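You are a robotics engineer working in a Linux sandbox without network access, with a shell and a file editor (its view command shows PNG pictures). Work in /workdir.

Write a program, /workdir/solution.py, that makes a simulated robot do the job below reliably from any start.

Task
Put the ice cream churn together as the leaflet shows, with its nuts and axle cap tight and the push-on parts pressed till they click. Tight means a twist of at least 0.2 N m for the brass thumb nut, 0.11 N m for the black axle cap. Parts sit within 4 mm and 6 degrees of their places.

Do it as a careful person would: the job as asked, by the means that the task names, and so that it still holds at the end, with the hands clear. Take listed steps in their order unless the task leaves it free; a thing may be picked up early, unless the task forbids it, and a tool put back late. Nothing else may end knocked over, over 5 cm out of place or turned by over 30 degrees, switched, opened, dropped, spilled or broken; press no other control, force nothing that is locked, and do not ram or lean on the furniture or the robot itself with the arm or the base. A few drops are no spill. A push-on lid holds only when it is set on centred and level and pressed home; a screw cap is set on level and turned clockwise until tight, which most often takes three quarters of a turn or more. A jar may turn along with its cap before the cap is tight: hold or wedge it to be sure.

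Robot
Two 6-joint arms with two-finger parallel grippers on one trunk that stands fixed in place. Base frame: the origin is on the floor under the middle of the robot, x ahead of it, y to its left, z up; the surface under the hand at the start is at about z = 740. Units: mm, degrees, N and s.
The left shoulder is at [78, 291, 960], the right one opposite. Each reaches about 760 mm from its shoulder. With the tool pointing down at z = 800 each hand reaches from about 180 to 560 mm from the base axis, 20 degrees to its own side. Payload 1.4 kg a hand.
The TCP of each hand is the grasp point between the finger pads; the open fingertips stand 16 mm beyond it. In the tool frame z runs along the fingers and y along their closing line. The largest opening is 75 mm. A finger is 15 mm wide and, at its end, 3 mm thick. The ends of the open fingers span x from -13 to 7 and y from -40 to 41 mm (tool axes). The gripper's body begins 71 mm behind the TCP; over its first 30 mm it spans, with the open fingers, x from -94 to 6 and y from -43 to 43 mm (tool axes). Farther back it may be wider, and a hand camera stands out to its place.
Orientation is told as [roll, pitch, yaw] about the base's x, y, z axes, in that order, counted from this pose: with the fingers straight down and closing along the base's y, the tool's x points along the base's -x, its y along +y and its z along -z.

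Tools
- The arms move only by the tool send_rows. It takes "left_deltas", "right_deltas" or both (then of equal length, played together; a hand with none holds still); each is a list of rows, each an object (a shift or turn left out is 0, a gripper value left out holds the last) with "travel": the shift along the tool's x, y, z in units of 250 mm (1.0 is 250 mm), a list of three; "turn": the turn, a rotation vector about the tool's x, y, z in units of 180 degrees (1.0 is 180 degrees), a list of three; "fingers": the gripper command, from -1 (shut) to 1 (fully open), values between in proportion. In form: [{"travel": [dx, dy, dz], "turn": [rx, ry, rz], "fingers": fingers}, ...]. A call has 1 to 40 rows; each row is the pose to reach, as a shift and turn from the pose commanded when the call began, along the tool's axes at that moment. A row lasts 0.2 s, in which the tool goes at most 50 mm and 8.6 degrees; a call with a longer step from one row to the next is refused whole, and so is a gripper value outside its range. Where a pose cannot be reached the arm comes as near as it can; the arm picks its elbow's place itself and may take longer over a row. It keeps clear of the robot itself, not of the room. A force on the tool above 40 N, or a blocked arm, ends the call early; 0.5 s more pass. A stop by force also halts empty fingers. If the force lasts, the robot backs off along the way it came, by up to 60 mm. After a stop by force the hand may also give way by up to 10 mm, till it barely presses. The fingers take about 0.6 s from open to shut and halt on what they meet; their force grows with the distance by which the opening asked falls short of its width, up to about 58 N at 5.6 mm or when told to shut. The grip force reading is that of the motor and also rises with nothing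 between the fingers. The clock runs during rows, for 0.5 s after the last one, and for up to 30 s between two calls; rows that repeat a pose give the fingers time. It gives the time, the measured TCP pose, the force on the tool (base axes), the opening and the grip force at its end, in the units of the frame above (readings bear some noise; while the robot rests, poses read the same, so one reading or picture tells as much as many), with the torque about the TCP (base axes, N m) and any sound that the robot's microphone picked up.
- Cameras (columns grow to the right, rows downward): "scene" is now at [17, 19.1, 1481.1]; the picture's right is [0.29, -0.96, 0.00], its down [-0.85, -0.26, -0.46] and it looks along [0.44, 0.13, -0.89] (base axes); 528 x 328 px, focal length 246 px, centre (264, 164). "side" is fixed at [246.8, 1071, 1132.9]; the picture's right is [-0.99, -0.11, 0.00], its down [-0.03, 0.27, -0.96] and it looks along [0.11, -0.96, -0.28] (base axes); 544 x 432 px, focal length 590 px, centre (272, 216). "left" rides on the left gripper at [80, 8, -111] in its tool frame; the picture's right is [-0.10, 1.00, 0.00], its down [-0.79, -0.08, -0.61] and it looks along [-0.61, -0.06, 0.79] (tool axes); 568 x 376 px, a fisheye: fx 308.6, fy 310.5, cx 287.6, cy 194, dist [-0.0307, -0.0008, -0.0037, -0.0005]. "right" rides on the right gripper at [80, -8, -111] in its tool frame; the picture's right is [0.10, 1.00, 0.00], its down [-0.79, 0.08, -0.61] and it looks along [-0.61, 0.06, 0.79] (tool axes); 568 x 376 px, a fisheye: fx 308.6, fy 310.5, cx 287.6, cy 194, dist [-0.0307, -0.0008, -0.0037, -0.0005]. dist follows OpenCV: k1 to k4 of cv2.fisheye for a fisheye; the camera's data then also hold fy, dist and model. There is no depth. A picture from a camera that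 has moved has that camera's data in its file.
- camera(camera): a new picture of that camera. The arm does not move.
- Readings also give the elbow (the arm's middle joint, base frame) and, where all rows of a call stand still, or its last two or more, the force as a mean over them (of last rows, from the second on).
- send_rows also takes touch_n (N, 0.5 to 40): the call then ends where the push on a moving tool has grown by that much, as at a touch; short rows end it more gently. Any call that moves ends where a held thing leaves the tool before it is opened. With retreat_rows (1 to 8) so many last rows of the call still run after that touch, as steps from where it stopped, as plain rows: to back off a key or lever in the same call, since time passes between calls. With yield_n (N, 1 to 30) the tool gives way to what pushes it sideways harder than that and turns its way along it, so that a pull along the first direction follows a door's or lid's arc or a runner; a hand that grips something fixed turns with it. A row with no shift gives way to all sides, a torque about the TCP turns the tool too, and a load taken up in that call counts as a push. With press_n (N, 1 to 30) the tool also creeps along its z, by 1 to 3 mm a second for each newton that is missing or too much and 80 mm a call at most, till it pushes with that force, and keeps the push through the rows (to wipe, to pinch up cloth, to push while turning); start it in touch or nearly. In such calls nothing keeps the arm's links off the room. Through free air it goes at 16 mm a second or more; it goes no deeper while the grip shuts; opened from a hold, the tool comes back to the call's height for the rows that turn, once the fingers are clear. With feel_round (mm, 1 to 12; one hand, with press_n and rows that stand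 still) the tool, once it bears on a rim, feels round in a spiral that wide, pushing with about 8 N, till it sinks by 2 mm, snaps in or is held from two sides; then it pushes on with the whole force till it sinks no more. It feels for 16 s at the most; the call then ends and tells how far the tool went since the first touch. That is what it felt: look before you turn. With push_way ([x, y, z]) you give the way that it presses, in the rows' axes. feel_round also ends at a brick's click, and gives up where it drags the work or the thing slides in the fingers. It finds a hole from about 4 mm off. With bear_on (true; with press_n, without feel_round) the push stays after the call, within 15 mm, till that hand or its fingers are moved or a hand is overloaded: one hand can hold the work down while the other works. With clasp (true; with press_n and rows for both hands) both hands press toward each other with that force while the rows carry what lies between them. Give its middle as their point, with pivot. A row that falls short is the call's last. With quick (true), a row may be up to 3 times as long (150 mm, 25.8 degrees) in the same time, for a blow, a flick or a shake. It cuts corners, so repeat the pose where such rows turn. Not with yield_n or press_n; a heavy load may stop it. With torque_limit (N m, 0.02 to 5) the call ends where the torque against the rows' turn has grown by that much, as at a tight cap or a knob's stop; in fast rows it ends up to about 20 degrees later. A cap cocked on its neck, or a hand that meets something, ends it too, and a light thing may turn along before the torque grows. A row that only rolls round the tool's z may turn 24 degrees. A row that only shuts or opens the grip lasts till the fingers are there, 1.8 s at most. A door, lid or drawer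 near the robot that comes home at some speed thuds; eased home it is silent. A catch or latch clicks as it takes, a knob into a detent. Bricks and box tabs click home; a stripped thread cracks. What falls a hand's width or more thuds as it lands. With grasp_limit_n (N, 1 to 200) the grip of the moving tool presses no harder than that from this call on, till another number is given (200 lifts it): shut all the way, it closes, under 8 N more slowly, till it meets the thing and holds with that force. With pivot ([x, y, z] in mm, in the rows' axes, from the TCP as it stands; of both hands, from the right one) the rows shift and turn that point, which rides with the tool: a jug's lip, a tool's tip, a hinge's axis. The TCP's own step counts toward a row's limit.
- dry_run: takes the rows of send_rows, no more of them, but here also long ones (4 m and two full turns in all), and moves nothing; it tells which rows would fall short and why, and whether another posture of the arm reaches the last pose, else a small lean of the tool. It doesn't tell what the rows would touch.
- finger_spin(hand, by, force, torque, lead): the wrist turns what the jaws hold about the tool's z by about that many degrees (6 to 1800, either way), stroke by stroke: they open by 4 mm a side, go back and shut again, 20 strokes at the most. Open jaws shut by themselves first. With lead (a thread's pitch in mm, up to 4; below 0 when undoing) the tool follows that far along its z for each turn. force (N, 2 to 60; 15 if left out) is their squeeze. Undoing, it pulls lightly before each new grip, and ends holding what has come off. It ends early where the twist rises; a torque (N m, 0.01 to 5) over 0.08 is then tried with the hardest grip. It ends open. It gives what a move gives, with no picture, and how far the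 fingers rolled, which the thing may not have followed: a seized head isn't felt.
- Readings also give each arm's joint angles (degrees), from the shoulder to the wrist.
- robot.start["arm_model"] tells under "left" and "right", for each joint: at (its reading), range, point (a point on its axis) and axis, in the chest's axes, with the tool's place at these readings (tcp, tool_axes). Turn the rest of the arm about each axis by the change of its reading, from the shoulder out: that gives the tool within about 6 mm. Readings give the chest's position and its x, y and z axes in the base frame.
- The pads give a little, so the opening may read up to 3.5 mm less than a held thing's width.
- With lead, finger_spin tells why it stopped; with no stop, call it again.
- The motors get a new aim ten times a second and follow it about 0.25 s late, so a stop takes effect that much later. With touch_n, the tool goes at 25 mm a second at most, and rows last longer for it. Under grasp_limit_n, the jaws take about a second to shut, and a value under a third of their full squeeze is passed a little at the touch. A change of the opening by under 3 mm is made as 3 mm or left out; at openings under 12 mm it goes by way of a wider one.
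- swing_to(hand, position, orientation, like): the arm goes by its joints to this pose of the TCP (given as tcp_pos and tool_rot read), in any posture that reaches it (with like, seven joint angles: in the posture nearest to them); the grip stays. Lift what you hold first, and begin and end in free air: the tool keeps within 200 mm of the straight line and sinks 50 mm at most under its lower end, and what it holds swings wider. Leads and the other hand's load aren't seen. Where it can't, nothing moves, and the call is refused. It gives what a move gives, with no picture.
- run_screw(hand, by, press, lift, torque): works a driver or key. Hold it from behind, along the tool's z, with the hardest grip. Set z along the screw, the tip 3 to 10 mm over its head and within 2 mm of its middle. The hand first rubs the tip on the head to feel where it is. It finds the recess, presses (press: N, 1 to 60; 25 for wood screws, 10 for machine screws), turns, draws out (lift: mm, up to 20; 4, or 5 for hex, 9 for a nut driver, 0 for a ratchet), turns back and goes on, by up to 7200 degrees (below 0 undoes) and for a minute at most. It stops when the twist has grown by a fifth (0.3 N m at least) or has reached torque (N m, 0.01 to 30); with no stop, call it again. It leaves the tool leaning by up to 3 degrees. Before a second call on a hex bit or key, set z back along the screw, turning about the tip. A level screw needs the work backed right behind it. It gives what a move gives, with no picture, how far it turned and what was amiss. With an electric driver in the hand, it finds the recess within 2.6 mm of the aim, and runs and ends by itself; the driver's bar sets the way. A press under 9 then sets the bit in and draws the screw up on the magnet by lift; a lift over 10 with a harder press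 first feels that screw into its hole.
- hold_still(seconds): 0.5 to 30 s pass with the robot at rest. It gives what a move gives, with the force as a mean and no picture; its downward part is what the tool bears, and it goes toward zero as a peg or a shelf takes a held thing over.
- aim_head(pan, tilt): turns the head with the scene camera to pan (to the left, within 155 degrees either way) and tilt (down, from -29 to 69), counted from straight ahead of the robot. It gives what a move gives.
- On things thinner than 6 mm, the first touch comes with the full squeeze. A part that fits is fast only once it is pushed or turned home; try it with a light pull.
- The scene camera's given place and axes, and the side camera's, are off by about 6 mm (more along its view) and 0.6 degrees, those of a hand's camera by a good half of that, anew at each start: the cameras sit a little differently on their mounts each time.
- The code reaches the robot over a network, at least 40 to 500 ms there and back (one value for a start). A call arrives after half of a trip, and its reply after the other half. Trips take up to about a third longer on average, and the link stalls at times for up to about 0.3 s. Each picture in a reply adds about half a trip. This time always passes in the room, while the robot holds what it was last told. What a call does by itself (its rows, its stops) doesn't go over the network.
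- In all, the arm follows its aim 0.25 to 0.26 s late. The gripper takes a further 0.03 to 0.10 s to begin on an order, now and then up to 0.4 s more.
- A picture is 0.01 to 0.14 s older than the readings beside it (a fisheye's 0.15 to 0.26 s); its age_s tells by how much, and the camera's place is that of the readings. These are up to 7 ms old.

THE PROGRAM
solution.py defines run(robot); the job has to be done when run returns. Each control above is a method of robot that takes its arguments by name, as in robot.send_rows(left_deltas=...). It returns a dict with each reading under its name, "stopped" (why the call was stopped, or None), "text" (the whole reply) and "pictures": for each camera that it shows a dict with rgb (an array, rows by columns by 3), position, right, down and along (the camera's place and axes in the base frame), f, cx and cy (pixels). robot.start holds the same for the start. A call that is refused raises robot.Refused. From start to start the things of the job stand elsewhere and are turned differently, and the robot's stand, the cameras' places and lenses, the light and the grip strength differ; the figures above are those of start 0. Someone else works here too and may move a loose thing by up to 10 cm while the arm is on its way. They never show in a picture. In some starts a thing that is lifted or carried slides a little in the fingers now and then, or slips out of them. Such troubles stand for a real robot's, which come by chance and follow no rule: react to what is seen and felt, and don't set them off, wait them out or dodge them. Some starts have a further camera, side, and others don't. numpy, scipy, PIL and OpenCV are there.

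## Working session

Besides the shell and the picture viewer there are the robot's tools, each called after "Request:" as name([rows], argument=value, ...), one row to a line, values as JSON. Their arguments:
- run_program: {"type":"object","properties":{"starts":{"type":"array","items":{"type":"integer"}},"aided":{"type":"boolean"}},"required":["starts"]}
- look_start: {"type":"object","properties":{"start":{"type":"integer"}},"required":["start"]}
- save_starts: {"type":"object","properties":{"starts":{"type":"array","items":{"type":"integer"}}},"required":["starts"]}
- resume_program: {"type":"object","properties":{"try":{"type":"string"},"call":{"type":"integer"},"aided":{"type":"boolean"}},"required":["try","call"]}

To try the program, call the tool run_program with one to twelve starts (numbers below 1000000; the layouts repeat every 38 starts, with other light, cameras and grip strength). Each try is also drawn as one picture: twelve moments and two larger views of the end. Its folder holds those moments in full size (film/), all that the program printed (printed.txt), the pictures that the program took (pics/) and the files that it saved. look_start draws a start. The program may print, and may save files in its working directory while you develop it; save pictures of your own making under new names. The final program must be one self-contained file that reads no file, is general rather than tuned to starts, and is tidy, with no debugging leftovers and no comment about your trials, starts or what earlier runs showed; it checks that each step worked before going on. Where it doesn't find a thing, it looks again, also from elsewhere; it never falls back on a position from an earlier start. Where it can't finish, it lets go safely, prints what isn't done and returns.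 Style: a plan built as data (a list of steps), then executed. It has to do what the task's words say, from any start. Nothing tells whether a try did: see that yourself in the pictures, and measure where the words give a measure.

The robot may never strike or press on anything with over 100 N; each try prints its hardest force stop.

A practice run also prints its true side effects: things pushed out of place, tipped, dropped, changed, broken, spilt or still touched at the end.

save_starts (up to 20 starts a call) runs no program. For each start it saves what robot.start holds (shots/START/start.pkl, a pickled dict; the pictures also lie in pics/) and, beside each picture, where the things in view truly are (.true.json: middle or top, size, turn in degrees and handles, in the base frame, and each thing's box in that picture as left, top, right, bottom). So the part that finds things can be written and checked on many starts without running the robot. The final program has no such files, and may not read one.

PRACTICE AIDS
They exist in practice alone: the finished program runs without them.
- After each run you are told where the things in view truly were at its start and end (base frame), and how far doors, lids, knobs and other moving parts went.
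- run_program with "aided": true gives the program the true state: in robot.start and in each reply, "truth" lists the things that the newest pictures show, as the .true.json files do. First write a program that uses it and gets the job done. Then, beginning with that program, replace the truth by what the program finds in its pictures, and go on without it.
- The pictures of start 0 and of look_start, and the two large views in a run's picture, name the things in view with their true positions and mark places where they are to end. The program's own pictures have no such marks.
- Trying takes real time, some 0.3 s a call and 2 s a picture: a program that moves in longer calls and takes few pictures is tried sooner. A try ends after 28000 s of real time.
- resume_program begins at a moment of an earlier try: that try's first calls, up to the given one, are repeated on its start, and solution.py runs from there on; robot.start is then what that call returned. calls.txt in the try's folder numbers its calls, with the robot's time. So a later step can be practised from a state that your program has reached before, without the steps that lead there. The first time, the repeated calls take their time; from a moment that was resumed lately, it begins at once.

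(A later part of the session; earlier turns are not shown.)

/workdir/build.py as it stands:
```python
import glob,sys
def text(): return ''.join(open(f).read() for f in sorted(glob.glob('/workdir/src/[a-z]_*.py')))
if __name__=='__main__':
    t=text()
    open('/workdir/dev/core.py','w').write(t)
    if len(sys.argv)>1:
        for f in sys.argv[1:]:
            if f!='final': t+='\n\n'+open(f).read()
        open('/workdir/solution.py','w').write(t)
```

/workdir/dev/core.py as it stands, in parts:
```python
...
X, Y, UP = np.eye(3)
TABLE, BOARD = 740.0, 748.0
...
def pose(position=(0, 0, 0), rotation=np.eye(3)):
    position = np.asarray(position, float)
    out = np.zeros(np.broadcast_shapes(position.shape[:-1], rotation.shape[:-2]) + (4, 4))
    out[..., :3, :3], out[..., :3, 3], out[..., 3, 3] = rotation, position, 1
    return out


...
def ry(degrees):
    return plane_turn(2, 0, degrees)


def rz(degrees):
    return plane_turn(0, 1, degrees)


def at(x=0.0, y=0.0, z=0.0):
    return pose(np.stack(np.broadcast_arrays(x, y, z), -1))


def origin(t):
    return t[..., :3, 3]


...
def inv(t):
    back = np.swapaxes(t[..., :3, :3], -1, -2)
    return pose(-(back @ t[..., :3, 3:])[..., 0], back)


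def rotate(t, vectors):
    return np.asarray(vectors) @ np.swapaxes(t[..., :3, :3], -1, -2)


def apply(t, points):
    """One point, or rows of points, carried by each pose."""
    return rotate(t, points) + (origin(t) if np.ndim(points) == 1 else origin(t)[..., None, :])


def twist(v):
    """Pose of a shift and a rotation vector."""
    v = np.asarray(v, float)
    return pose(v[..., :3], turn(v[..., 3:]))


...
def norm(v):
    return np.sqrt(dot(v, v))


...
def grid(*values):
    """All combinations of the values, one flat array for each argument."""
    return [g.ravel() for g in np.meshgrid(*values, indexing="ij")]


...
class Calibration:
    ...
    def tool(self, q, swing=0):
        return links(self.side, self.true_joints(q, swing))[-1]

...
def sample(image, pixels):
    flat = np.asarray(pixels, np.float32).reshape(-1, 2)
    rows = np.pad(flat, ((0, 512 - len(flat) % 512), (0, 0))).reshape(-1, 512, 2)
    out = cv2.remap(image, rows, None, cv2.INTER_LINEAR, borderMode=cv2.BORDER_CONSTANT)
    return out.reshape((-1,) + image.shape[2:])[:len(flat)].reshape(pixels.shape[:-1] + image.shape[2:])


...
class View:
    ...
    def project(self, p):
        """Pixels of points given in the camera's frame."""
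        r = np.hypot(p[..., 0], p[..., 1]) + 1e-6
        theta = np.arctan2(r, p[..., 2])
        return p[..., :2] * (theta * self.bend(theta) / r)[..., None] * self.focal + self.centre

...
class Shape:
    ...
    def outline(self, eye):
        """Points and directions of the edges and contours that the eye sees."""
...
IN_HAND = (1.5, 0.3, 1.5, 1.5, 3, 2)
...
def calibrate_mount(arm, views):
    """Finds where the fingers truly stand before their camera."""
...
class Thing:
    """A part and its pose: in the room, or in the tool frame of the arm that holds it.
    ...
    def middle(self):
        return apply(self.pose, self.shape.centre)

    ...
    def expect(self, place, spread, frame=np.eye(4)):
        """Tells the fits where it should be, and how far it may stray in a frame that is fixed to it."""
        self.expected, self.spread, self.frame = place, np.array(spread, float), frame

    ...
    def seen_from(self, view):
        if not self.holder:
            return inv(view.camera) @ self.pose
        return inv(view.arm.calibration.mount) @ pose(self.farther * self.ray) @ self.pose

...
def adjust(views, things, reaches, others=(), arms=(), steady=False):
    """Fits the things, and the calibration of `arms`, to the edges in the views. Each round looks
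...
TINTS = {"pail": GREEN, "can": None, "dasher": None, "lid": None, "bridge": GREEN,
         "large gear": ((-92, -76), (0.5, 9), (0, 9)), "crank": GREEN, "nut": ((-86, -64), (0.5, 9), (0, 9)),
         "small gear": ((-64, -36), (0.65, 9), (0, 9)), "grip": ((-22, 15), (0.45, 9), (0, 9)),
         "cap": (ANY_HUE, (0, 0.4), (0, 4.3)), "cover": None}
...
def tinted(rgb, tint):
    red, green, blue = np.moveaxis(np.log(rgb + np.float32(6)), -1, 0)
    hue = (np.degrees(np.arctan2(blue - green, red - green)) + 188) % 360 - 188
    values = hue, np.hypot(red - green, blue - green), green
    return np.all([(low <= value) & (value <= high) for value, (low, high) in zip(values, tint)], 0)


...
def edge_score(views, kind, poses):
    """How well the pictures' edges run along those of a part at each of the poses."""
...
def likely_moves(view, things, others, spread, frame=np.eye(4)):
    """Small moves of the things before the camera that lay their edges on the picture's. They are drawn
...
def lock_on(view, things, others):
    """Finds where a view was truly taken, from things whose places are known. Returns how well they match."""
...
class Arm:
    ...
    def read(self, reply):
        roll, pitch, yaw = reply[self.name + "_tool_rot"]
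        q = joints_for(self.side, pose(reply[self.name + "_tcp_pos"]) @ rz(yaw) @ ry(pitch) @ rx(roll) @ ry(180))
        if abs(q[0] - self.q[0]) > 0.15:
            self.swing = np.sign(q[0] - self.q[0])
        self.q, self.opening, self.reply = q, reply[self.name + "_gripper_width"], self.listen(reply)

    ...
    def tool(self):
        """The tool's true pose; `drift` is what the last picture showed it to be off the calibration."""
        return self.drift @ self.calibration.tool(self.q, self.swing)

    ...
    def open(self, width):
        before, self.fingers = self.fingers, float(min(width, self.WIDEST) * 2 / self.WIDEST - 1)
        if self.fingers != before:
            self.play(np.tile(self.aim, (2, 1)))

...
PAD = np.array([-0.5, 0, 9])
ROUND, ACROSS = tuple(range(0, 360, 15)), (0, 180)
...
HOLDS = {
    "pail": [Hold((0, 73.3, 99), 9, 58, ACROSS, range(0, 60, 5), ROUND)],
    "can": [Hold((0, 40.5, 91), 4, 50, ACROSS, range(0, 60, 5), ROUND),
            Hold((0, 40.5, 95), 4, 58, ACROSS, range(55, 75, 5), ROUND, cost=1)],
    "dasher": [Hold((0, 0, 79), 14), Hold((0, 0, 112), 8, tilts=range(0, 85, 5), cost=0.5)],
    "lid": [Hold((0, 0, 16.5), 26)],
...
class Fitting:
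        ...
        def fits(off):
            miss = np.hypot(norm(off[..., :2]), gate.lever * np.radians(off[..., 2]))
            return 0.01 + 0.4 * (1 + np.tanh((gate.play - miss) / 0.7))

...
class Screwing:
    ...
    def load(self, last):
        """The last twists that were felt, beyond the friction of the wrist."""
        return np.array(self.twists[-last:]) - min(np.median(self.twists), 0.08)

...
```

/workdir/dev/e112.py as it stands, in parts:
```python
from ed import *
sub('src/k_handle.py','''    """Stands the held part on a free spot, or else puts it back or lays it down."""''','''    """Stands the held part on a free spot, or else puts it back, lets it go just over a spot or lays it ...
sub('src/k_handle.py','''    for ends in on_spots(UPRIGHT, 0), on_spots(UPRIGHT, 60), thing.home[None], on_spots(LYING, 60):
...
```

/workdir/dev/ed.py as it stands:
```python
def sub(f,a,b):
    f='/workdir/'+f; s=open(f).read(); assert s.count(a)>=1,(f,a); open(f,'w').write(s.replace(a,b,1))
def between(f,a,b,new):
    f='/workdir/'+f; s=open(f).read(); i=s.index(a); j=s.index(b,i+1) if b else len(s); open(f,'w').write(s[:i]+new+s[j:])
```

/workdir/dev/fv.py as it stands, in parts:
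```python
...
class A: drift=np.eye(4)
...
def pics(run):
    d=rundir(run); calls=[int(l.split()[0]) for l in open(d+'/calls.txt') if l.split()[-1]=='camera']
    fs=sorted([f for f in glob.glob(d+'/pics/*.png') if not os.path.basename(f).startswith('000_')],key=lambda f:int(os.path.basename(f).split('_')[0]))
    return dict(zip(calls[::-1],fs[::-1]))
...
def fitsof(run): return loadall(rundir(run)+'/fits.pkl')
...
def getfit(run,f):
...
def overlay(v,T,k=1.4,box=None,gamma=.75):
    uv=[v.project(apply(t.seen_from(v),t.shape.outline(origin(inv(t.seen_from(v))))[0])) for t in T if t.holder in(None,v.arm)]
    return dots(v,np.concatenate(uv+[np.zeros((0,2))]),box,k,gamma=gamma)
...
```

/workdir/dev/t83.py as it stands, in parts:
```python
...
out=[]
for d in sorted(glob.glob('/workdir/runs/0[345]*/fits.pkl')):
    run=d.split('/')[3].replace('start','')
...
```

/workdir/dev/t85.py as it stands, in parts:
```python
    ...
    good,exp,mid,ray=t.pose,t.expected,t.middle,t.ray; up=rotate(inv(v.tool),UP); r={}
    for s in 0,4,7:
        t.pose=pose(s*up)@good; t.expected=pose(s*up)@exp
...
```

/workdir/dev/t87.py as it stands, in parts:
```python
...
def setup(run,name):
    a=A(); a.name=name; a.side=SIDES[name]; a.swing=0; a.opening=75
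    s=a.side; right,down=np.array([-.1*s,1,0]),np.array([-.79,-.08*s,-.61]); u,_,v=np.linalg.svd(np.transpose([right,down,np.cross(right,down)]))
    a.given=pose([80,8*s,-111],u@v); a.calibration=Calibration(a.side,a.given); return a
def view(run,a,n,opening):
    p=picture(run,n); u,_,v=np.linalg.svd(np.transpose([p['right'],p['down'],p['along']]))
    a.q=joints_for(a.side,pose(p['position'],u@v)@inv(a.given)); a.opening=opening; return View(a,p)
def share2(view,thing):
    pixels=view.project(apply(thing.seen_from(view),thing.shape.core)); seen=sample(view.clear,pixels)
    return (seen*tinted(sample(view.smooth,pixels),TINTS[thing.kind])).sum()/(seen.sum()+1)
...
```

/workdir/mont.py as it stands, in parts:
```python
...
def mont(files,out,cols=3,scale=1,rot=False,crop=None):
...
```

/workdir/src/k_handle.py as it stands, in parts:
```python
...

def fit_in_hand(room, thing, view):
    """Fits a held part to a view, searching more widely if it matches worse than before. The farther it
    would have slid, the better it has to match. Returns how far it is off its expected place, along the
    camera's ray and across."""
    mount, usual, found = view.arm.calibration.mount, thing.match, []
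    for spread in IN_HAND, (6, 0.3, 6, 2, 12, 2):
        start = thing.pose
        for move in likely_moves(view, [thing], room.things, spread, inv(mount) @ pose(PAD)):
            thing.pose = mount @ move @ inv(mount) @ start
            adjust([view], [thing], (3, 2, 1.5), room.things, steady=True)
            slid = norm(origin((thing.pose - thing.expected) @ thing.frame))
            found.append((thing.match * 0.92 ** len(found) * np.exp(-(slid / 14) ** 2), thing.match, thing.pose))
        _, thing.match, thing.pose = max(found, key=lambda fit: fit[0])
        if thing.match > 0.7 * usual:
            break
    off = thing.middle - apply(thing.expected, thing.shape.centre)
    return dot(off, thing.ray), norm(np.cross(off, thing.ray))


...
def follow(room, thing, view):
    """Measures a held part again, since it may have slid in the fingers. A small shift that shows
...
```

```bash
cd /workdir/dev && cat > t89.py <<'EOF'
from t87 import *
rng=np.random.default_rng(0)
for run,name,ns in ('048_220','left',[803,806,816,827,834,845,854,865,876,884,891]),('053_241','right',[788,791,801,810,821]):
    a=setup(run,name); calibrate_mount(a,[view(run,a,n,74.6) for n,f in sorted(pics(run).items()) if name in f][:13])
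    V=[view(run,a,n,23.2) for n in ns]; R=[]
    for k in range(25):
        v=V[0]; tool=v.tool
        t=Thing('cap',inv(tool)@pose(apply(tool,PAD)-8.5*UP)@twist(rng.normal(0,[.5,.5,.5,2,2,90]))); t.holder=a; t.hold=HOLDS['cap'][0]; t.expect(t.pose,IN_HAND,inv(t.pose)@pose(PAD)); room=A(); room.things=[t]
        t.farther=np.clip(fit_in_hand(room,t,v)[0],-3.5,3.5); t.pose=pose(-t.farther*t.ray)@t.pose; t.expect(t.pose,IN_HAND,t.frame); m=t.middle; r=[]
        for v in V[1:]:
            follow(room,t,v); r.append(norm(t.middle-m))
        R.append(r)
    R=np.array(R); print(run,(R>3).sum(0),R.max(0).round(1))
EOF
python3 t89.py; cat > e114.py <<'EOF'
from ed import *
sub('src/k_handle.py','''def fit_in_hand(room, thing, view):
''','''def black_in_place(thing, view):
    """Whether this is the black cap and its whole outline is filled with black. Then it cannot have slid,
    even if few of its edges show before a dark ground."""
    if thing.kind != "cap":
        return False
    pixels = view.project(apply(thing.seen_from(view), thing.shape.core))
    seen = sample(view.clear, pixels)
    return (seen * tinted(sample(view.smooth, pixels), TINTS["cap"])).sum() > 0.98 * seen.sum()


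def fit_in_hand(room, thing, view):
''')
sub('src/k_handle.py','if thing.match > 0.7 * usual:','if thing.match > 0.7 * usual or black_in_place(thing, view):')
EOF
python3 e114.py; cd ..; python3 build.py; cd dev; python3 t89.py
```

```text
048_220 [  0   0   1  25  24  24  24  24  24  22] [  0.20   0.20  11.00  10.80  10.00   9.50   9.50   8.60  18.80  17.20]
053_241 [ 0  0  0  0] [ 0.20  0.30  0.20  0.20]
048_220 [  0   0   0  17   0   0   0   0   0   0] [ 0.20  0.20  0.30  4.20  0.20  0.30  0.20  0.20  0.20  0.10]
053_241 [ 0  0  0  0] [ 0.20  0.30  0.20  0.20]
```

```bash
cd /workdir/dev && cat > t88.py <<'EOF'
from t87 import *
run,name,ns='053_241','right',[788,791,801,810,821]
a=setup(run,name); calibrate_mount(a,[view(run,a,n,74.6) for n,f in sorted(pics(run).items()) if name in f][:13])
v=view(run,a,ns[0],23.2); tool=v.tool
t=Thing('cap',inv(tool)@pose(apply(tool,PAD)-8.5*UP)); t.holder=a; t.hold=HOLDS['cap'][0]; t.expect(t.pose,IN_HAND,inv(t.pose)@pose(PAD)); room=A(); room.things=[t]
t.farther=np.clip(fit_in_hand(room,t,v)[0],-3.5,3.5); t.pose=pose(-t.farther*t.ray)@t.pose; t.expect(t.pose,IN_HAND,t.frame)
P=at(333,98,TABLE)@rz(76); B=at(-1)@P@at(z=130)@rz(180); C=B@at(22,0,8)
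firm=[Thing('pail',P),Thing('bridge',B),Thing('cover',C)]; K=Thing('crank',B@at(36,0,28)@rz(-90)); gate=B@at(36,0,49.6); room.things=firm+[K,t]; ims=[]
rng=np.random.default_rng(0); best=(0,np.eye(4))
for k in range(60):
    a.drift=gate@twist(rng.normal(0,[8,8,5,1,1,2])*(1 if k<40 else .3))@inv(gate)@(np.eye(4) if k<40 else best[1]); v=view(run,a,791,23.2); m=lock_on(v,firm,room.things)
    if m>best[0]: best=m,v.tool@inv(a.calibration.tool(v.q,0))
for th in firm+[K]: th.pose=inv(best[1])@th.pose
gate=inv(best[1])@gate; a.drift=np.eye(4)
for n in ns[1:]:
    v=view(run,a,n,23.2); follow(room,t,v); m=lock_on(v,firm,room.things)
    a.drift=v.tool@inv(a.calibration.tool(v.q,0))
    print(n,t.middle.round(1),'lock %.2f'%m,'seen',origin(inv(gate)@v.tool@t.pose).round(1),'read',origin(inv(gate)@a.calibration.tool(v.q,0)@t.pose).round(1))
    ims.append(overlay(v,room.things,k=2,box=(130,20,450,260)))
mont(ims,'/workdir/v/a.png',2)
EOF
python3 t88.py
```

```text
791 [-0.30 -0.00  9.90] lock 0.38 seen [  0.90   2.10  17.20] read [  1.20   1.90  16.40]
801 [-0.40 -0.30  9.90] lock 0.35 seen [ 7.30 -0.60 -2.20] read [ 9.30  0.50 -3.40]
810 [-0.30 -0.10  9.90] lock 0.32 seen [ 1.70 -0.20 -6.90] read [ 4.00  1.60 -8.40]
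821 [-0.40 -0.10  9.90] lock 0.34 seen [ 3.80 -8.40 -2.00] read [ 5.90 -6.30 -3.60]
```

View /workdir/v/a.png

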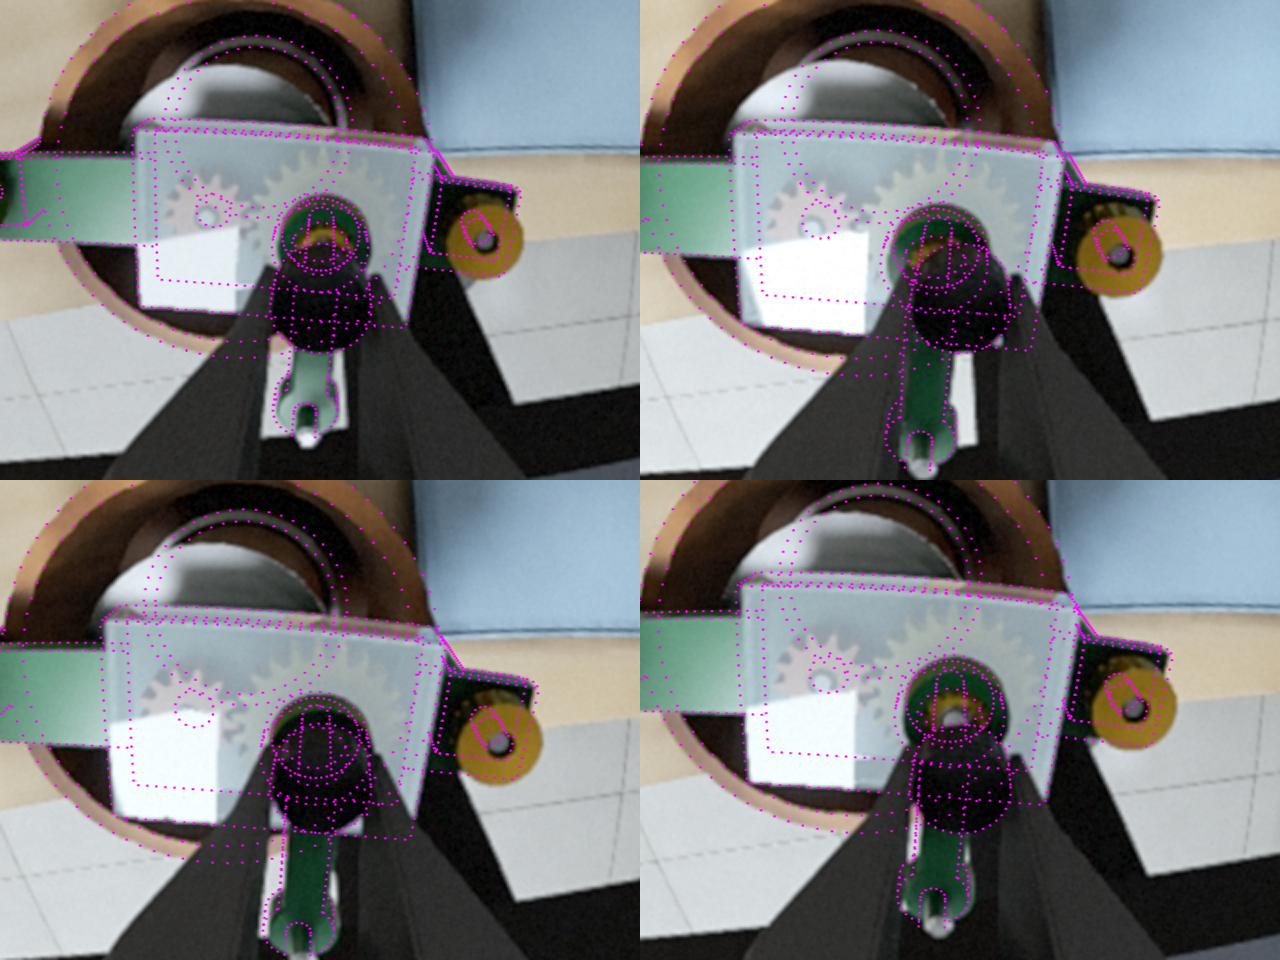

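```bash
cd /workdir/dev && sed -i 's/for s in 0,4,7:/for s in 0,2,3,4,5,7:/' t85.py && python3 t85.py && cat > t86.py <<'EOF'
import pickle,numpy as np
D=pickle.load(open('capsl.pkl','rb')); print(len(D))
def pick(I,usual,mode,thr):
    sc=I[:,0].copy()
    if mode=='first' and I[0,2]>thr: return I[0,4]
    if mode=='rel': sc*=I[:,2]>I[:,2][:2].max()-thr
    if mode=='pow': sc*=I[:,2]**thr
    a=sc[:2].argmax()
    if I[a,1]>.7*usual or mode!='old' and I[a,2]>.98: return I[a,4]
    return I[sc.argmax(),4]
for mode,thr in ('old',0),('second',0),('first',.98),('first',.995),('rel',.02),('rel',.05),('pow',8):
    print(mode,thr,[(s,[int(sum(pick(r[s],u,mode,thr)>b for _,_,u,r in D)) for b in(1.5,3,7)]) for s in(0,2,3,4,5,7)])
EOF
python3 t86.py; cat > t90.py <<'EOF'
from t87 import *
import core
run,name,ns='048_220','left',[803,806,816,827,834]
a=setup(run,name); calibrate_mount(a,[view(run,a,n,74.6) for n,f in sorted(pics(run).items()) if name in f][:13])
V=[view(run,a,n,23.2) for n in ns]; v=V[0]; tool=v.tool
t=Thing('cap',inv(tool)@pose(apply(tool,PAD)-8.5*UP)); t.holder=a; t.hold=HOLDS['cap'][0]; t.expect(t.pose,IN_HAND,inv(t.pose)@pose(PAD)); room=A(); room.things=[t]
t.farther=np.clip(fit_in_hand(room,t,v)[0],-3.5,3.5); t.pose=pose(-t.farther*t.ray)@t.pose; t.expect(t.pose,IN_HAND,t.frame)
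for v in V[1:]:
    follow(room,t,v); print(t.middle,t.match,share2(v,t))
EOF
python3 t90.py
```

```text
252
old 0 [(0, [1, 0, 0]), (2, [4, 3, 2]), (3, [3, 0, 0]), (4, [4, 1, 1]), (5, [4, 1, 1]), (7, [13, 5, 1])]
second 0 [(0, [1, 0, 0]), (2, [3, 2, 1]), (3, [3, 0, 0]), (4, [4, 1, 1]), (5, [4, 1, 1]), (7, [14, 6, 1])]
first 0.98 [(0, [1, 0, 0]), (2, [2, 1, 1]), (3, [17, 2, 0]), (4, [17, 3, 1]), (5, [18, 4, 1]), (7, [31, 6, 1])]
first 0.995 [(0, [1, 0, 0]), (2, [3, 2, 1]), (3, [6, 0, 0]), (4, [5, 1, 1]), (5, [6, 1, 1]), (7, [14, 6, 1])]
rel 0.02 [(0, [0, 0, 0]), (2, [2, 2, 1]), (3, [1, 0, 0]), (4, [3, 0, 0]), (5, [7, 1, 0]), (7, [18, 4, 1])]
rel 0.05 [(0, [0, 0, 0]), (2, [3, 2, 1]), (3, [2, 0, 0]), (4, [2, 0, 0]), (5, [3, 1, 1]), (7, [12, 4, 1])]
pow 8 [(0, [1, 1, 1]), (2, [3, 2, 1]), (3, [3, 1, 1]), (4, [2, 0, 0]), (5, [3, 1, 1]), (7, [12, 4, 1])]
[-0.65 -0.47  9.61] 0.48706727264192234 0.9972696245733789
[-0.62 -0.45  9.63] 0.23642081334922047 0.9979536152796725
[-0.75 -0.35  9.54] 0.1600367944112276 0.9969398163889833
[-0.66 -0.34  9.61] 0.08776124400435667 0.9966055668703326
```

```bash
cd /workdir/dev && cat > e115.py <<'EOF'
from ed import *
between('src/k_handle.py','def black_in_place','    off = thing.middle - apply(thing.expected','''def blackness(thing, view):
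    """For the black cap, how much of its place shows black; 0 for other parts. Before a dark ground few of
    its edges show, and the crank's hub has much the same outline."""
    if thing.kind != "cap":
        return 0
    pixels = view.project(apply(thing.seen_from(view), thing.shape.core))
    seen = sample(view.clear, pixels)
    return (seen * tinted(sample(view.smooth, pixels), TINTS["cap"])).sum() / (seen.sum() + 1)


def fit_in_hand(room, thing, view):
    """Fits a held part to a view, searching more widely if it matches worse than before. The farther it
    would have slid, the better it has to match. Returns how far it is off its expected place, along the
    camera's ray and across."""
    mount, usual, black, found = view.arm.calibration.mount, thing.match, blackness(thing, view), []
    for spread in IN_HAND, (6, 0.3, 6, 2, 12, 2):
        start = thing.pose
        for move in likely_moves(view, [thing], room.things, spread, inv(mount) @ pose(PAD)):
            thing.pose = mount @ move @ inv(mount) @ start
            adjust([view], [thing], (3, 2, 1.5), room.things, steady=True)
            slid = norm(origin((thing.pose - thing.expected) @ thing.frame))
            trust = 0.92 ** len(found) * np.exp(-(slid / 14) ** 2) * (blackness(thing, view) > black - 0.03)
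            found.append((thing.match * trust, thing.match, thing.pose))
        _, thing.match, thing.pose = max(found, key=lambda fit: fit[0])
        if thing.match > 0.7 * usual or black > 0.98:
            break
''')
EOF
python3 e115.py; cd ..; python3 build.py; cd dev; python3 t89.py; cat > t91.py <<'EOF'
from fv import *
import pickle,collections
D=pickle.load(open('inhand.pkl','rb')); R=[]; prev=None; room=A()
for e in D:
    kind=[t['kind'] for t in e['fits'][0]['things'] if t['fit']][0]
    if kind!='cap': prev=None; continue
    V,T=getfit(e['run'],e['fits'][0]); t=[t for t in T if t.fit][0]; v=V[0]; room.things=T
    usual=prev; prev=t.match
    if not e['lock'] or usual is None or norm(origin((t.pose-t.expected)@t.frame))>3: continue
    good,exp,mid,ray=t.pose,t.expected,t.middle,t.ray; up=rotate(inv(v.tool),UP); r=[]
    for s in 0,2,3,5,7:
        t.pose=pose(s*up)@good; t.expected=pose(s*up)@exp; t.match=usual
        fit_in_hand(room,t,v); r.append(norm(np.cross(t.middle-mid,ray)))
    R.append(r)
    if max(r[:4])>3: print(e['run'],e['n'],np.round(r,1))
R=np.array(R); print([(R>b).sum(0) for b in (1.5,3,7)])
EOF
python3 t91.py
```

```text
048_220 [  0   0   0  17   0   0   0   0   0   0] [ 0.20  0.20  0.30  4.20  0.20  0.30  0.20  0.20  0.20  0.10]
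053_241 [ 0  0  0  0] [ 0.20  0.30  0.20  0.20]
035_13 971 [ 0.00  3.00  2.90  1.80  2.00]
043_207 921 [  0.10  13.70   0.70   4.00   9.90]
[array([  0,   3,   2,   5,  12]), array([ 0,  2,  0,  1,  3]), array([ 0,  1,  0,  0,  1])]
```

```bash
cd /workdir/dev && sed -e 's/r.append(norm(t.middle-m))/r.append(norm(t.middle-m)); r[-1]>3 and k<6 and print(t.middle-m,t.ray,t.match,blackness(t,v))/' t89.py > t92.py && python3 t92.py
```

```text
[ 4.14  0.01  0.56] [-0.53 -0.04  0.84] 0.11245438040853536 0.9874533740250933
[ 4.16  0.01  0.61] [-0.53 -0.04  0.84] 0.10749763144454261 0.9827527899898546
[ 4.13 -0.05  0.52] [-0.53 -0.04  0.84] 0.11036333913561162 0.9884745762711864
[ 4.14  0.02  0.62] [-0.53 -0.04  0.84] 0.10176243895844386 0.9834067050457163
[ 4.10  0.02  0.58] [-0.54 -0.04  0.84] 0.11716661183104926 0.9874915483434753
048_220 [  0   0   0  17   0   0   0   0   0   0] [ 0.20  0.20  0.30  4.20  0.20  0.30  0.20  0.20  0.20  0.10]
053_241 [ 0  0  0  0] [ 0.20  0.30  0.20  0.20]
```

```bash
cd /workdir/dev && cat > e116.py <<'EOF'
from ed import *
f='src/k_handle.py'
between(f,'def blackness','def fit_in_hand','''def pallor(thing, view):
    """For the black cap, how much of its place doesn't show black; 1 for other parts. Its edges alone can
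    mislead: few of them show before a dark ground, and the crank's hub has much the same outline."""
    if thing.kind != "cap":
        return 1
    pixels = view.project(apply(thing.seen_from(view), thing.shape.core))
    seen = sample(view.clear, pixels)
    return 1 - (seen * tinted(sample(view.smooth, pixels), TINTS["cap"])).sum() / (seen.sum() + 1)


''')
sub(f,'mount, usual, black, found = view.arm.calibration.mount, thing.match, blackness(thing, view), []','mount, usual, pale, found = view.arm.calibration.mount, thing.match, pallor(thing, view), []')
sub(f,'(blackness(thing, view) > black - 0.03)','(pallor(thing, view) < 1.3 * pale + 0.005)')
sub(f,'or black > 0.98:','or pale < 0.02:')
EOF
python3 e116.py; cd ..; python3 build.py; cd dev; python3 t89.py; python3 t91.py; cat > t93.py <<'EOF'
from t87 import *
import pickle
def scores(view,part):
    on=edge_score([view],part.kind,at(*grid(range(-2,3),range(-2,3)))@part.pose).max()
    yaw,r,tilt,z=grid(ROUND,(5,7,9,11),(0,10,20,30),(1,3,5))
    off=edge_score([view],part.kind,part.pose@rz(yaw)@at(r,0,z)@ry(tilt)).max()
    return on,off,pallor(part,view)
R={'cap':[],'nut':[]}
for d in sorted(glob.glob('/workdir/runs/0[345]*/fits.pkl')):
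    run=d.split('/')[3].replace('start','')
    if int(run[:3]) in (46,47) or int(run[:3])<36: continue
    L=open(d.replace('fits.pkl','log.txt')).read().split('\n'); ns=[int(l.split()[0]) for l in L if ' screw ' in l]
    for n in ns:
        F=[f for f in fitsof(run) if f['by']=='lock_on' and n<f['views'][0]['n']<n+8]
        if not F: continue
        F=[f for f in F if f['views'][0]['n']==F[0]['views'][0]['n']]; f=max(F,key=lambda f:np.mean([t['match'] for t in f['things'] if t['fit']]))
        V,T=getfit(run,f)
        if not V: continue
        v=V[0]; t=min([t for t in T if t.kind in R],key=lambda t:norm(t.middle-apply(v.tool,PAD)))
        R[t.kind].append((run,n,*scores(v,t)))
    fitsof.cache_clear()
for k,v in R.items():
    print(k,len(v)); 
    for r in sorted(v,key=lambda r:r[2]/(r[3]+.01))[:7]: print(r[:2],np.round(r[2:],2))
print([(r[0],round(r[4],2)) for r in sorted(R['cap'],key=lambda r:-r[4])[:8]])
exec(open('t88.py').read().split('for n in ns[1:]')[0].split('\n',1)[1].replace("run,name,ns='053_241','right',[788,791,801,810,821]","run,name,ns='053_241','left',[829]").replace('791,23.2','829,37.6').replace('firm+[K,t]','firm+[K]'))
v=view(run,a,829,37.6); print(lock_on(v,firm,room.things),scores(v,Thing('cap',gate@at(z=-4.6))))
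EOF
python3 t93.py
```

```text
048_220 [ 0  0  0  1  0  0  0  0  0  0] [ 0.20  0.20  0.30  4.10  0.20  0.30  0.20  0.20  0.20  0.10]
053_241 [ 0  0  0  0] [ 0.20  0.30  0.20  0.20]
043_207 921 [  0.10  13.70   0.70  10.00   9.90]
[array([  0,   1,   0,   6,  12]), array([ 0,  1,  0,  1,  3]), array([ 0,  1,  0,  1,  1])]
cap 60
('037_67', 820) [ 0.21  0.27  0.03]
('052_231', 834) [ 0.21  0.26  0.00]
('052_226', 833) [ 0.19  0.23  0.01]
('052_225', 855) [ 0.25  0.30  0.07]
('037_63', 934) [ 0.23  0.27  0.04]
('036_56', 1104) [ 0.27  0.32  0.00]
('052_230', 915) [ 0.28  0.33  0.11]
nut 124
('052_224', 398) [ 0.23  0.23  1.00]
('037_84', 427) [ 0.25  0.24  1.00]
('036_55', 343) [ 0.25  0.24  1.00]
('052_231', 339) [ 0.27  0.26  1.00]
('045_124', 455) [ 0.28  0.26  1.00]
('036_54', 337) [ 0.21  0.20  1.00]
('038_76', 559) [ 0.18  0.16  1.00]
[('045_122', 0.23), ('038_100', 0.19), ('045_125', 0.18), ('038_116', 0.14), ('045_130', 0.14), ('037_73', 0.14), ('052_229', 0.11), ('038_90', 0.11)]
0.47365129626059743 (0.08731058984994888, 0.25268566608428955, 0.5120772946859904)
```

```bash
cd /workdir && grep -n "def check_start" -B3 -A32 src/l_mount.py && grep -n "def pallor" -A28 src/k_handle.py && cat dev/t93.py
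```

```text
201-            done = ahead
202-        return False
203-
204:    def check_start(self, view):
205-        """Makes sure that the part sits on its peg and doesn't lie on top, where the fingers would knock it off."""
206-        part = self.part
207-        if edge_score([view], part.kind, at(*grid(range(-2, 3), range(-2, 3))) @ part.pose).max() < 0.08:
208-            part.mounted = False
209-            part.hints += list(self.step.gates[-1].place(self.room) @ rz(ROUND[::3]) @ at(5))
210-            raise Trouble(f"the {part.kind} is not on its peg")
211-
212-    def run(self):
213-        room, arm, part = self.room, self.arm, self.part
214-        room.make_way(arm)
215-        arm.open(self.hold.width + 14)
216-        room.go(arm, arm.joints(self.seat @ at(z=30) @ self.tools[0]), rest=3)
217-        for count in range(round((max(self.left, 0) + 1100) / (3 * len(self.tools)))):
218-            part.pose = self.seat @ at(z=max(self.left, 0) / 360 * self.step.pitch)
219-            if count % 5 == 0:
220-                view = align(room, arm, self.step)
221-                if not part.turned and part.misses < 3:
222-                    self.check_start(view)
223-                arm.slide(part.pose @ self.tools[0], 0.2)
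224-                arm.settle(part.pose @ self.tools[0], PAD, 1, tries=2)
225-            if self.stroke():
226-                return release(room, arm)
227-            arm.relax()
228-            arm.open(self.hold.width + 14)
229-            arm.lead(arm.joints(part.pose @ self.tools[::6][::-1]), 2, rest=2)
230-        raise Trouble(f"the {part.kind} does not get tight")
231-
232-
233-def check_seat(room, part, step):
234-    """Looks the churn over and makes sure that the part sits where it should, unless it was felt to."""
235-    seat = origin(step.seats(room)[0])
236-    for start in origin(part.pose), seat:
107:def pallor(thing, view):
108-    """For the black cap, how much of its place doesn't show black; 1 for other parts. Its edges alone can
109-    mislead: few of them show before a dark ground, and the crank's hub has much the same outline."""
110-    if thing.kind != "cap":
111-        return 1
112-    pixels = view.project(apply(thing.seen_from(view), thing.shape.core))
113-    seen = sample(view.clear, pixels)
114-    return 1 - (seen * tinted(sample(view.smooth, pixels), TINTS["cap"])).sum() / (seen.sum() + 1)
115-
116-
117-def fit_in_hand(room, thing, view):
118-    """Fits a held part to a view, searching more widely if it matches worse than before. The farther it
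119-    would have slid, the better it has to match. Returns how far it is off its expected place, along the
120-    camera's ray and across."""
121-    mount, usual, pale, found = view.arm.calibration.mount, thing.match, pallor(thing, view), []
122-    for spread in IN_HAND, (6, 0.3, 6, 2, 12, 2):
123-        start = thing.pose
124-        for move in likely_moves(view, [thing], room.things, spread, inv(mount) @ pose(PAD)):
125-            thing.pose = mount @ move @ inv(mount) @ start
126-            adjust([view], [thing], (3, 2, 1.5), room.things, steady=True)
127-            slid = norm(origin((thing.pose - thing.expected) @ thing.frame))
128-            trust = 0.92 ** len(found) * np.exp(-(slid / 14) ** 2) * (pallor(thing, view) < 1.3 * pale + 0.005)
129-            found.append((thing.match * trust, thing.match, thing.pose))
130-        _, thing.match, thing.pose = max(found, key=lambda fit: fit[0])
131-        if thing.match > 0.7 * usual or pale < 0.02:
132-            break
133-    off = thing.middle - apply(thing.expected, thing.shape.centre)
134-    return dot(off, thing.ray), norm(np.cross(off, thing.ray))
135-
from t87 import *
import pickle
def scores(view,part):
    on=edge_score([view],part.kind,at(*grid(range(-2,3),range(-2,3)))@part.pose).max()
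    yaw,r,tilt,z=grid(ROUND,(5,7,9,11),(0,10,20,30),(1,3,5))
    off=edge_score([view],part.kind,part.pose@rz(yaw)@at(r,0,z)@ry(tilt)).max()
    return on,off,pallor(part,view)
R={'cap':[],'nut':[]}
for d in sorted(glob.glob('/workdir/runs/0[345]*/fits.pkl')):
    run=d.split('/')[3].replace('start','')
    if int(run[:3]) in (46,47) or int(run[:3])<36: continue
    L=open(d.replace('fits.pkl','log.txt')).read().split('\n'); ns=[int(l.split()[0]) for l in L if ' screw ' in l]
    for n in ns:
        F=[f for f in fitsof(run) if f['by']=='lock_on' and n<f['views'][0]['n']<n+8]
        if not F: continue
        F=[f for f in F if f['views'][0]['n']==F[0]['views'][0]['n']]; f=max(F,key=lambda f:np.mean([t['match'] for t in f['things'] if t['fit']]))
        V,T=getfit(run,f)
        if not V: continue
        v=V[0]; t=min([t for t in T if t.kind in R],key=lambda t:norm(t.middle-apply(v.tool,PAD)))
        R[t.kind].append((run,n,*scores(v,t)))
    fitsof.cache_clear()
for k,v in R.items():
    print(k,len(v)); 
    for r in sorted(v,key=lambda r:r[2]/(r[3]+.01))[:7]: print(r[:2],np.round(r[2:],2))
print([(r[0],round(r[4],2)) for r in sorted(R['cap'],key=lambda r:-r[4])[:8]])
exec(open('t88.py').read().split('for n in ns[1:]')[0].split('\n',1)[1].replace("run,name,ns='053_241','right',[788,791,801,810,821]","run,name,ns='053_241','left',[829]").replace('791,23.2','829,37.6').replace('firm+[K,t]','firm+[K]'))
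v=view(run,a,829,37.6); print(lock_on(v,firm,room.things),scores(v,Thing('cap',gate@at(z=-4.6))))
```

```bash
cd /workdir/dev && cat > t94.py <<'EOF'
exec(open('t93.py').read().split('for k,v in R.items():')[0])
for k,v in R.items():
    print(k,len(v),[(r[0],np.round(r[2:],2).tolist()) for r in sorted(v,key=lambda r:r[2])[:8]])
EOF
timeout 550 python3 t94.py; sed -n 150,204p ../src/l_mount.py; sed -n 233,300p ../src/l_mount.py
```

```text
cap 60 [('037_81', [0.17, 0.18, 0.0]), ('037_64', [0.18, 0.17, 0.0]), ('052_233', [0.19, 0.2, 0.08]), ('052_226', [0.19, 0.23, 0.01]), ('038_95', [0.19, 0.18, 0.03]), ('038_104', [0.2, 0.22, 0.0]), ('052_231', [0.21, 0.26, 0.0]), ('037_67', [0.21, 0.27, 0.03])]
nut 124 [('037_64', [0.1, 0.08, 1.0]), ('037_64', [0.16, 0.12, 1.0]), ('038_76', [0.18, 0.16, 1.0]), ('045_121', [0.18, 0.16, 1.0]), ('052_228', [0.19, 0.15, 1.0]), ('052_224', [0.2, 0.12, 1.0]), ('045_129', [0.2, 0.15, 1.0]), ('037_70', [0.2, 0.14, 1.0])]
        self.part.mounted = True
        if last.swings:
            self.straighten(last)
        release(self.room, self.arm)


class Screwing:
    """Screws a nut or cap down, stroke by stroke: briskly and with a light grip while it runs free,
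    then in small steps and with a firm grip."""

    def __init__(self, room, part, step):
        self.room, self.part, self.step, self.hold = room, part, step, HOLDS[part.kind][0]
        self.seat, self.twists = step.seats(room)[0], [0.05] * 5
        self.arm, self.tools = plan_stroke(room, part, self.seat)

    @property
    def left(self):
        """The degrees that are left to turn, going by the thread."""
        return (self.step.depth - self.step.gates[-1].travel) / self.step.pitch * 360 - self.part.turned

    def load(self, last):
        """The last twists that were felt, beyond the friction of the wrist."""
        return np.array(self.twists[-last:]) - min(np.median(self.twists), 0.08)

    def turn(self, way, press, speed):
        arm = self.arm
        arm.glide(way[1:] + arm.lag(np.sign(np.diff(way, axis=0))) + arm.effort(origin(self.seat), -press * UP), speed)
        self.twists.append(arm.reply[arm.name + "_moment"][2])
        self.part.turned += 3 * (len(way) - 1)

    def grip(self, force):
        self.arm.shut(force)
        if not self.hold.met(self.arm.opening):
            self.part.mounted = self.part.turned > 0
            raise Trouble(f"the fingers missed the {self.part.kind}")

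    def stroke(self):
        """Grips and turns once. Tells whether the part is tight."""
        way = self.arm.joints(self.part.pose @ self.tools)
        done = int(np.clip((self.left - 45) / 3, 0, len(way) - 1)) if self.load(1)[0] < 0.1 else 0
        if done:
            self.grip(20)
            self.turn(way[:done + 1], 3, 2 if self.part.turned else 1)
        if done < len(way) - 1:
            self.grip(self.hold.force)
        while done < len(way) - 1:
            loaded = self.load(4).max() > 0.08
            ahead = done + (1 if loaded else 3)
            self.turn(way[done:ahead + 1], 7 if loaded else 3, 1)
            if done and self.load(2).min() > self.step.torque + 0.08:
                return True
            done = ahead
        return False

    def check_start(self, view):
def check_seat(room, part, step):
    """Looks the churn over and makes sure that the part sits where it should, unless it was felt to."""
    seat = origin(step.seats(room)[0])
    for start in origin(part.pose), seat:
        part.pose = level(pose(start, part.pose[:3, :3]), seat[2])
        inspect_churn(room, room.busy_arm)
        off = norm(origin(part.pose) - origin(step.seats(room)[0]))
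        if step.click or step.torque or off < 3.8 and part.match > GOOD_MATCH:
            return
    part.mounted = False
    raise Trouble(f"the {part.kind} is not on its seat")
```

```bash
cd /workdir/dev && cat > e117.py <<'EOF'
from ed import *
sub('src/l_mount.py','''        if edge_score([view], part.kind, at(*grid(range(-2, 3), range(-2, 3))) @ part.pose).max() < 0.08:
''','''        match = edge_score([view], part.kind, at(*grid(range(-2, 3), range(-2, 3))) @ part.pose).max()
        if match < 0.08 or part.kind == "cap" and (match < 0.12 or pallor(part, view) > 0.4):
''')
EOF
python3 e117.py; cd ..; awk 'length>120{print FILENAME":"FNR}' src/*.py; cat src/m_plan.py; python3 build.py final; python3 -c "import ast;ast.parse(open('solution.py').read())"; python3 -m pyflakes solution.py; wc solution.py; diff <(cat src_old6/final_053.py 2>/dev/null || cat final_053.py) solution.py
```

```text
# ---------------------------------------------------------------- the plan

@dataclass(frozen=True)
class Gate:
    """The top of a peg or a hole, at `x` and `z` on a mounted part. A part that comes within `play`
    of its middle slides on by `travel`. Where its yaw counts too, that acts on this `lever`."""
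    on: str
    x: float
    z: float
    play: float
    travel: float
    lever: float = 0

    @property
    def swings(self):
        return self.on in SPINNING and self.x != 0

    def place(self, room):
        return level(room.mounted(self.on).pose @ at(self.x, 0, self.z))


@dataclass(frozen=True)
class Step:
    """A part comes from `rise` above its seat, passes the gates and sits `depth` below the last one.
    There it may stand `loose` and need centring, have to `click`, or have to be screwed down a thread
    of this `pitch` to a `torque` (N m)."""
    part: str
    gates: list
    depth: float
    rise: float
    yaws: tuple = ROUND
    loose: bool = False
    click: bool = False
    pitch: float = 0
    torque: float = 0

    def seats(self, room):
        return self.gates[-1].place(room) @ at(z=-self.depth) @ rz(self.yaws)


PLAN = [
    Step("can", [Gate("pail", 0, 18, 2, 8)], depth=8, rise=112, loose=True),
    Step("dasher", [Gate("can", 0, 100, 1.5, 96)], depth=96, rise=108, loose=True),
    Step("lid", [Gate("dasher", 0, 138.6, 1, 42), Gate("can", 0, 100, 1.5, 6)], depth=6, rise=60),
    Step("bridge", [Gate("pail", 0, 150, 1, 20, lever=90)], depth=20, rise=34, yaws=ACROSS),
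    Step("nut", [Gate("pail", 90, 150, 0.9, 4.5)], depth=12, rise=25, pitch=1.25, torque=0.2),
    Step("nut", [Gate("pail", -90, 150, 0.9, 4.5)], depth=12, rise=25, pitch=1.25, torque=0.2),
    Step("small gear", [Gate("dasher", 0, 138.6, 0.9, 7)], depth=10.6, rise=23, click=True),
    Step("large gear", [Gate("bridge", 36, 49.6, 0.9, 37)], depth=37.6, rise=50),
    Step("cover", [Gate("bridge", 22, 12, 1.2, 3, lever=40)], depth=4, rise=52, yaws=(0,), click=True),
    Step("crank", [Gate("bridge", 36, 40, 0.9, 9)], depth=12, rise=33, yaws=(-90, -100, -80), click=True),
    Step("cap", [Gate("bridge", 36, 49.6, 0.9, 4.6)], depth=8.6, rise=21, pitch=1, torque=0.11),
    Step("grip", [Gate("crank", 60, 24, 0.9, 11)], depth=14, rise=26, click=True),
]
ATTEMPTS = 6


def free_hands(room):
    """After a trouble: lifts each hand that was at work, and sets aside what it still holds."""
    for arm in room.arms:
        if part := arm.held:
            arm.relax(rest=10)
        if part and not part.mounted and arm.opening > 1:
            if not part.hold.met(arm.opening):
                part.pose = pose(rotate(inv(arm.tool), -SLIP * UP)) @ part.expected
            lift(room, arm)
            set_aside(room, arm)
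        elif norm(arm.q - Arm.PARKED) > 5:
            release(room, arm)
            if part and not part.mounted:
                part.pose = at(*part.middle[:2]) @ resting(part.kind, UPRIGHT)


def recover(room):
    free_hands(room)
    inspect_churn(room, room.busy_arm)


def carry_out(room, step, part):
    if not part.mounted:
        if part.misses < ATTEMPTS / 2:
            draw_near(room)
        fetch(room, part, step)
        Fitting(room, part.holder, step).run()
    if step.torque:
        Screwing(room, part, step).run()
    check_seat(room, part, step)


def persist(room, step):
    """Carries a step out, recovering from troubles and trying again."""
    part = next(thing for thing in room.things if thing.kind == step.part and not thing.mounted)
    while part.misses < ATTEMPTS:
        try:
            if part.misses:
                recover(room)
            return carry_out(room, step, part)
        except MISHAPS as trouble:
            print(f"{step.part}: {trouble}")
            part.misses += 1
    raise Trouble(f"the {step.part} could not be fitted")


def run(robot):
    room, left = Room(robot), list(PLAN)
    try:
        survey(room)
        while left:
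            persist(room, left[0])
            left.pop(0)
        print("The churn is put together.")
    except MISHAPS as trouble:
        print(f"Stopped: {trouble}. Not done: {', '.join(step.part for step in left)}.")
        with contextlib.suppress(*MISHAPS):
            free_hands(room)
    with contextlib.suppress(*MISHAPS):
        room.make_way()
  2327  13957 111056 solution.py
1802a1803,1812
> def pallor(thing, view):
>     """For the black cap, how much of its place doesn't show black; 1 for other parts. Its edges alone can
>     mislead: few of them show before a dark ground, and the crank's hub has much the same outline."""
>     if thing.kind != "cap":
>         return 1
>     pixels = view.project(apply(thing.seen_from(view), thing.shape.core))
>     seen = sample(view.clear, pixels)
>     return 1 - (seen * tinted(sample(view.smooth, pixels), TINTS["cap"])).sum() / (seen.sum() + 1)
> 
> 
1807c1817
<     mount, usual, found = view.arm.calibration.mount, thing.match, []
---
>     mount, usual, pale, found = view.arm.calibration.mount, thing.match, pallor(thing, view), []
1814c1824,1825
<             found.append((thing.match * 0.92 ** len(found) * np.exp(-(slid / 14) ** 2), thing.match, thing.pose))
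---
>             trust = 0.92 ** len(found) * np.exp(-(slid / 14) ** 2) * (pallor(thing, view) < 1.3 * pale + 0.005)
>             found.append((thing.match * trust, thing.match, thing.pose))
1816c1827
<         if thing.match > 0.7 * usual:
---
>         if thing.match > 0.7 * usual or pale < 0.02:
2160c2171,2172
<         if edge_score([view], part.kind, at(*grid(range(-2, 3), range(-2, 3))) @ part.pose).max() < 0.08:
---
>         match = edge_score([view], part.kind, at(*grid(range(-2, 3), range(-2, 3))) @ part.pose).max()
>         if match < 0.08 or part.kind == "cap" and (match < 0.12 or pallor(part, view) > 0.4):
python3.13: No module named pyflakes
```

```bash
cd /workdir && cp solution.py src_old6/final_054.py && python3 -c "import solution; print(len(solution.PLAN))"
```

```text
12
```

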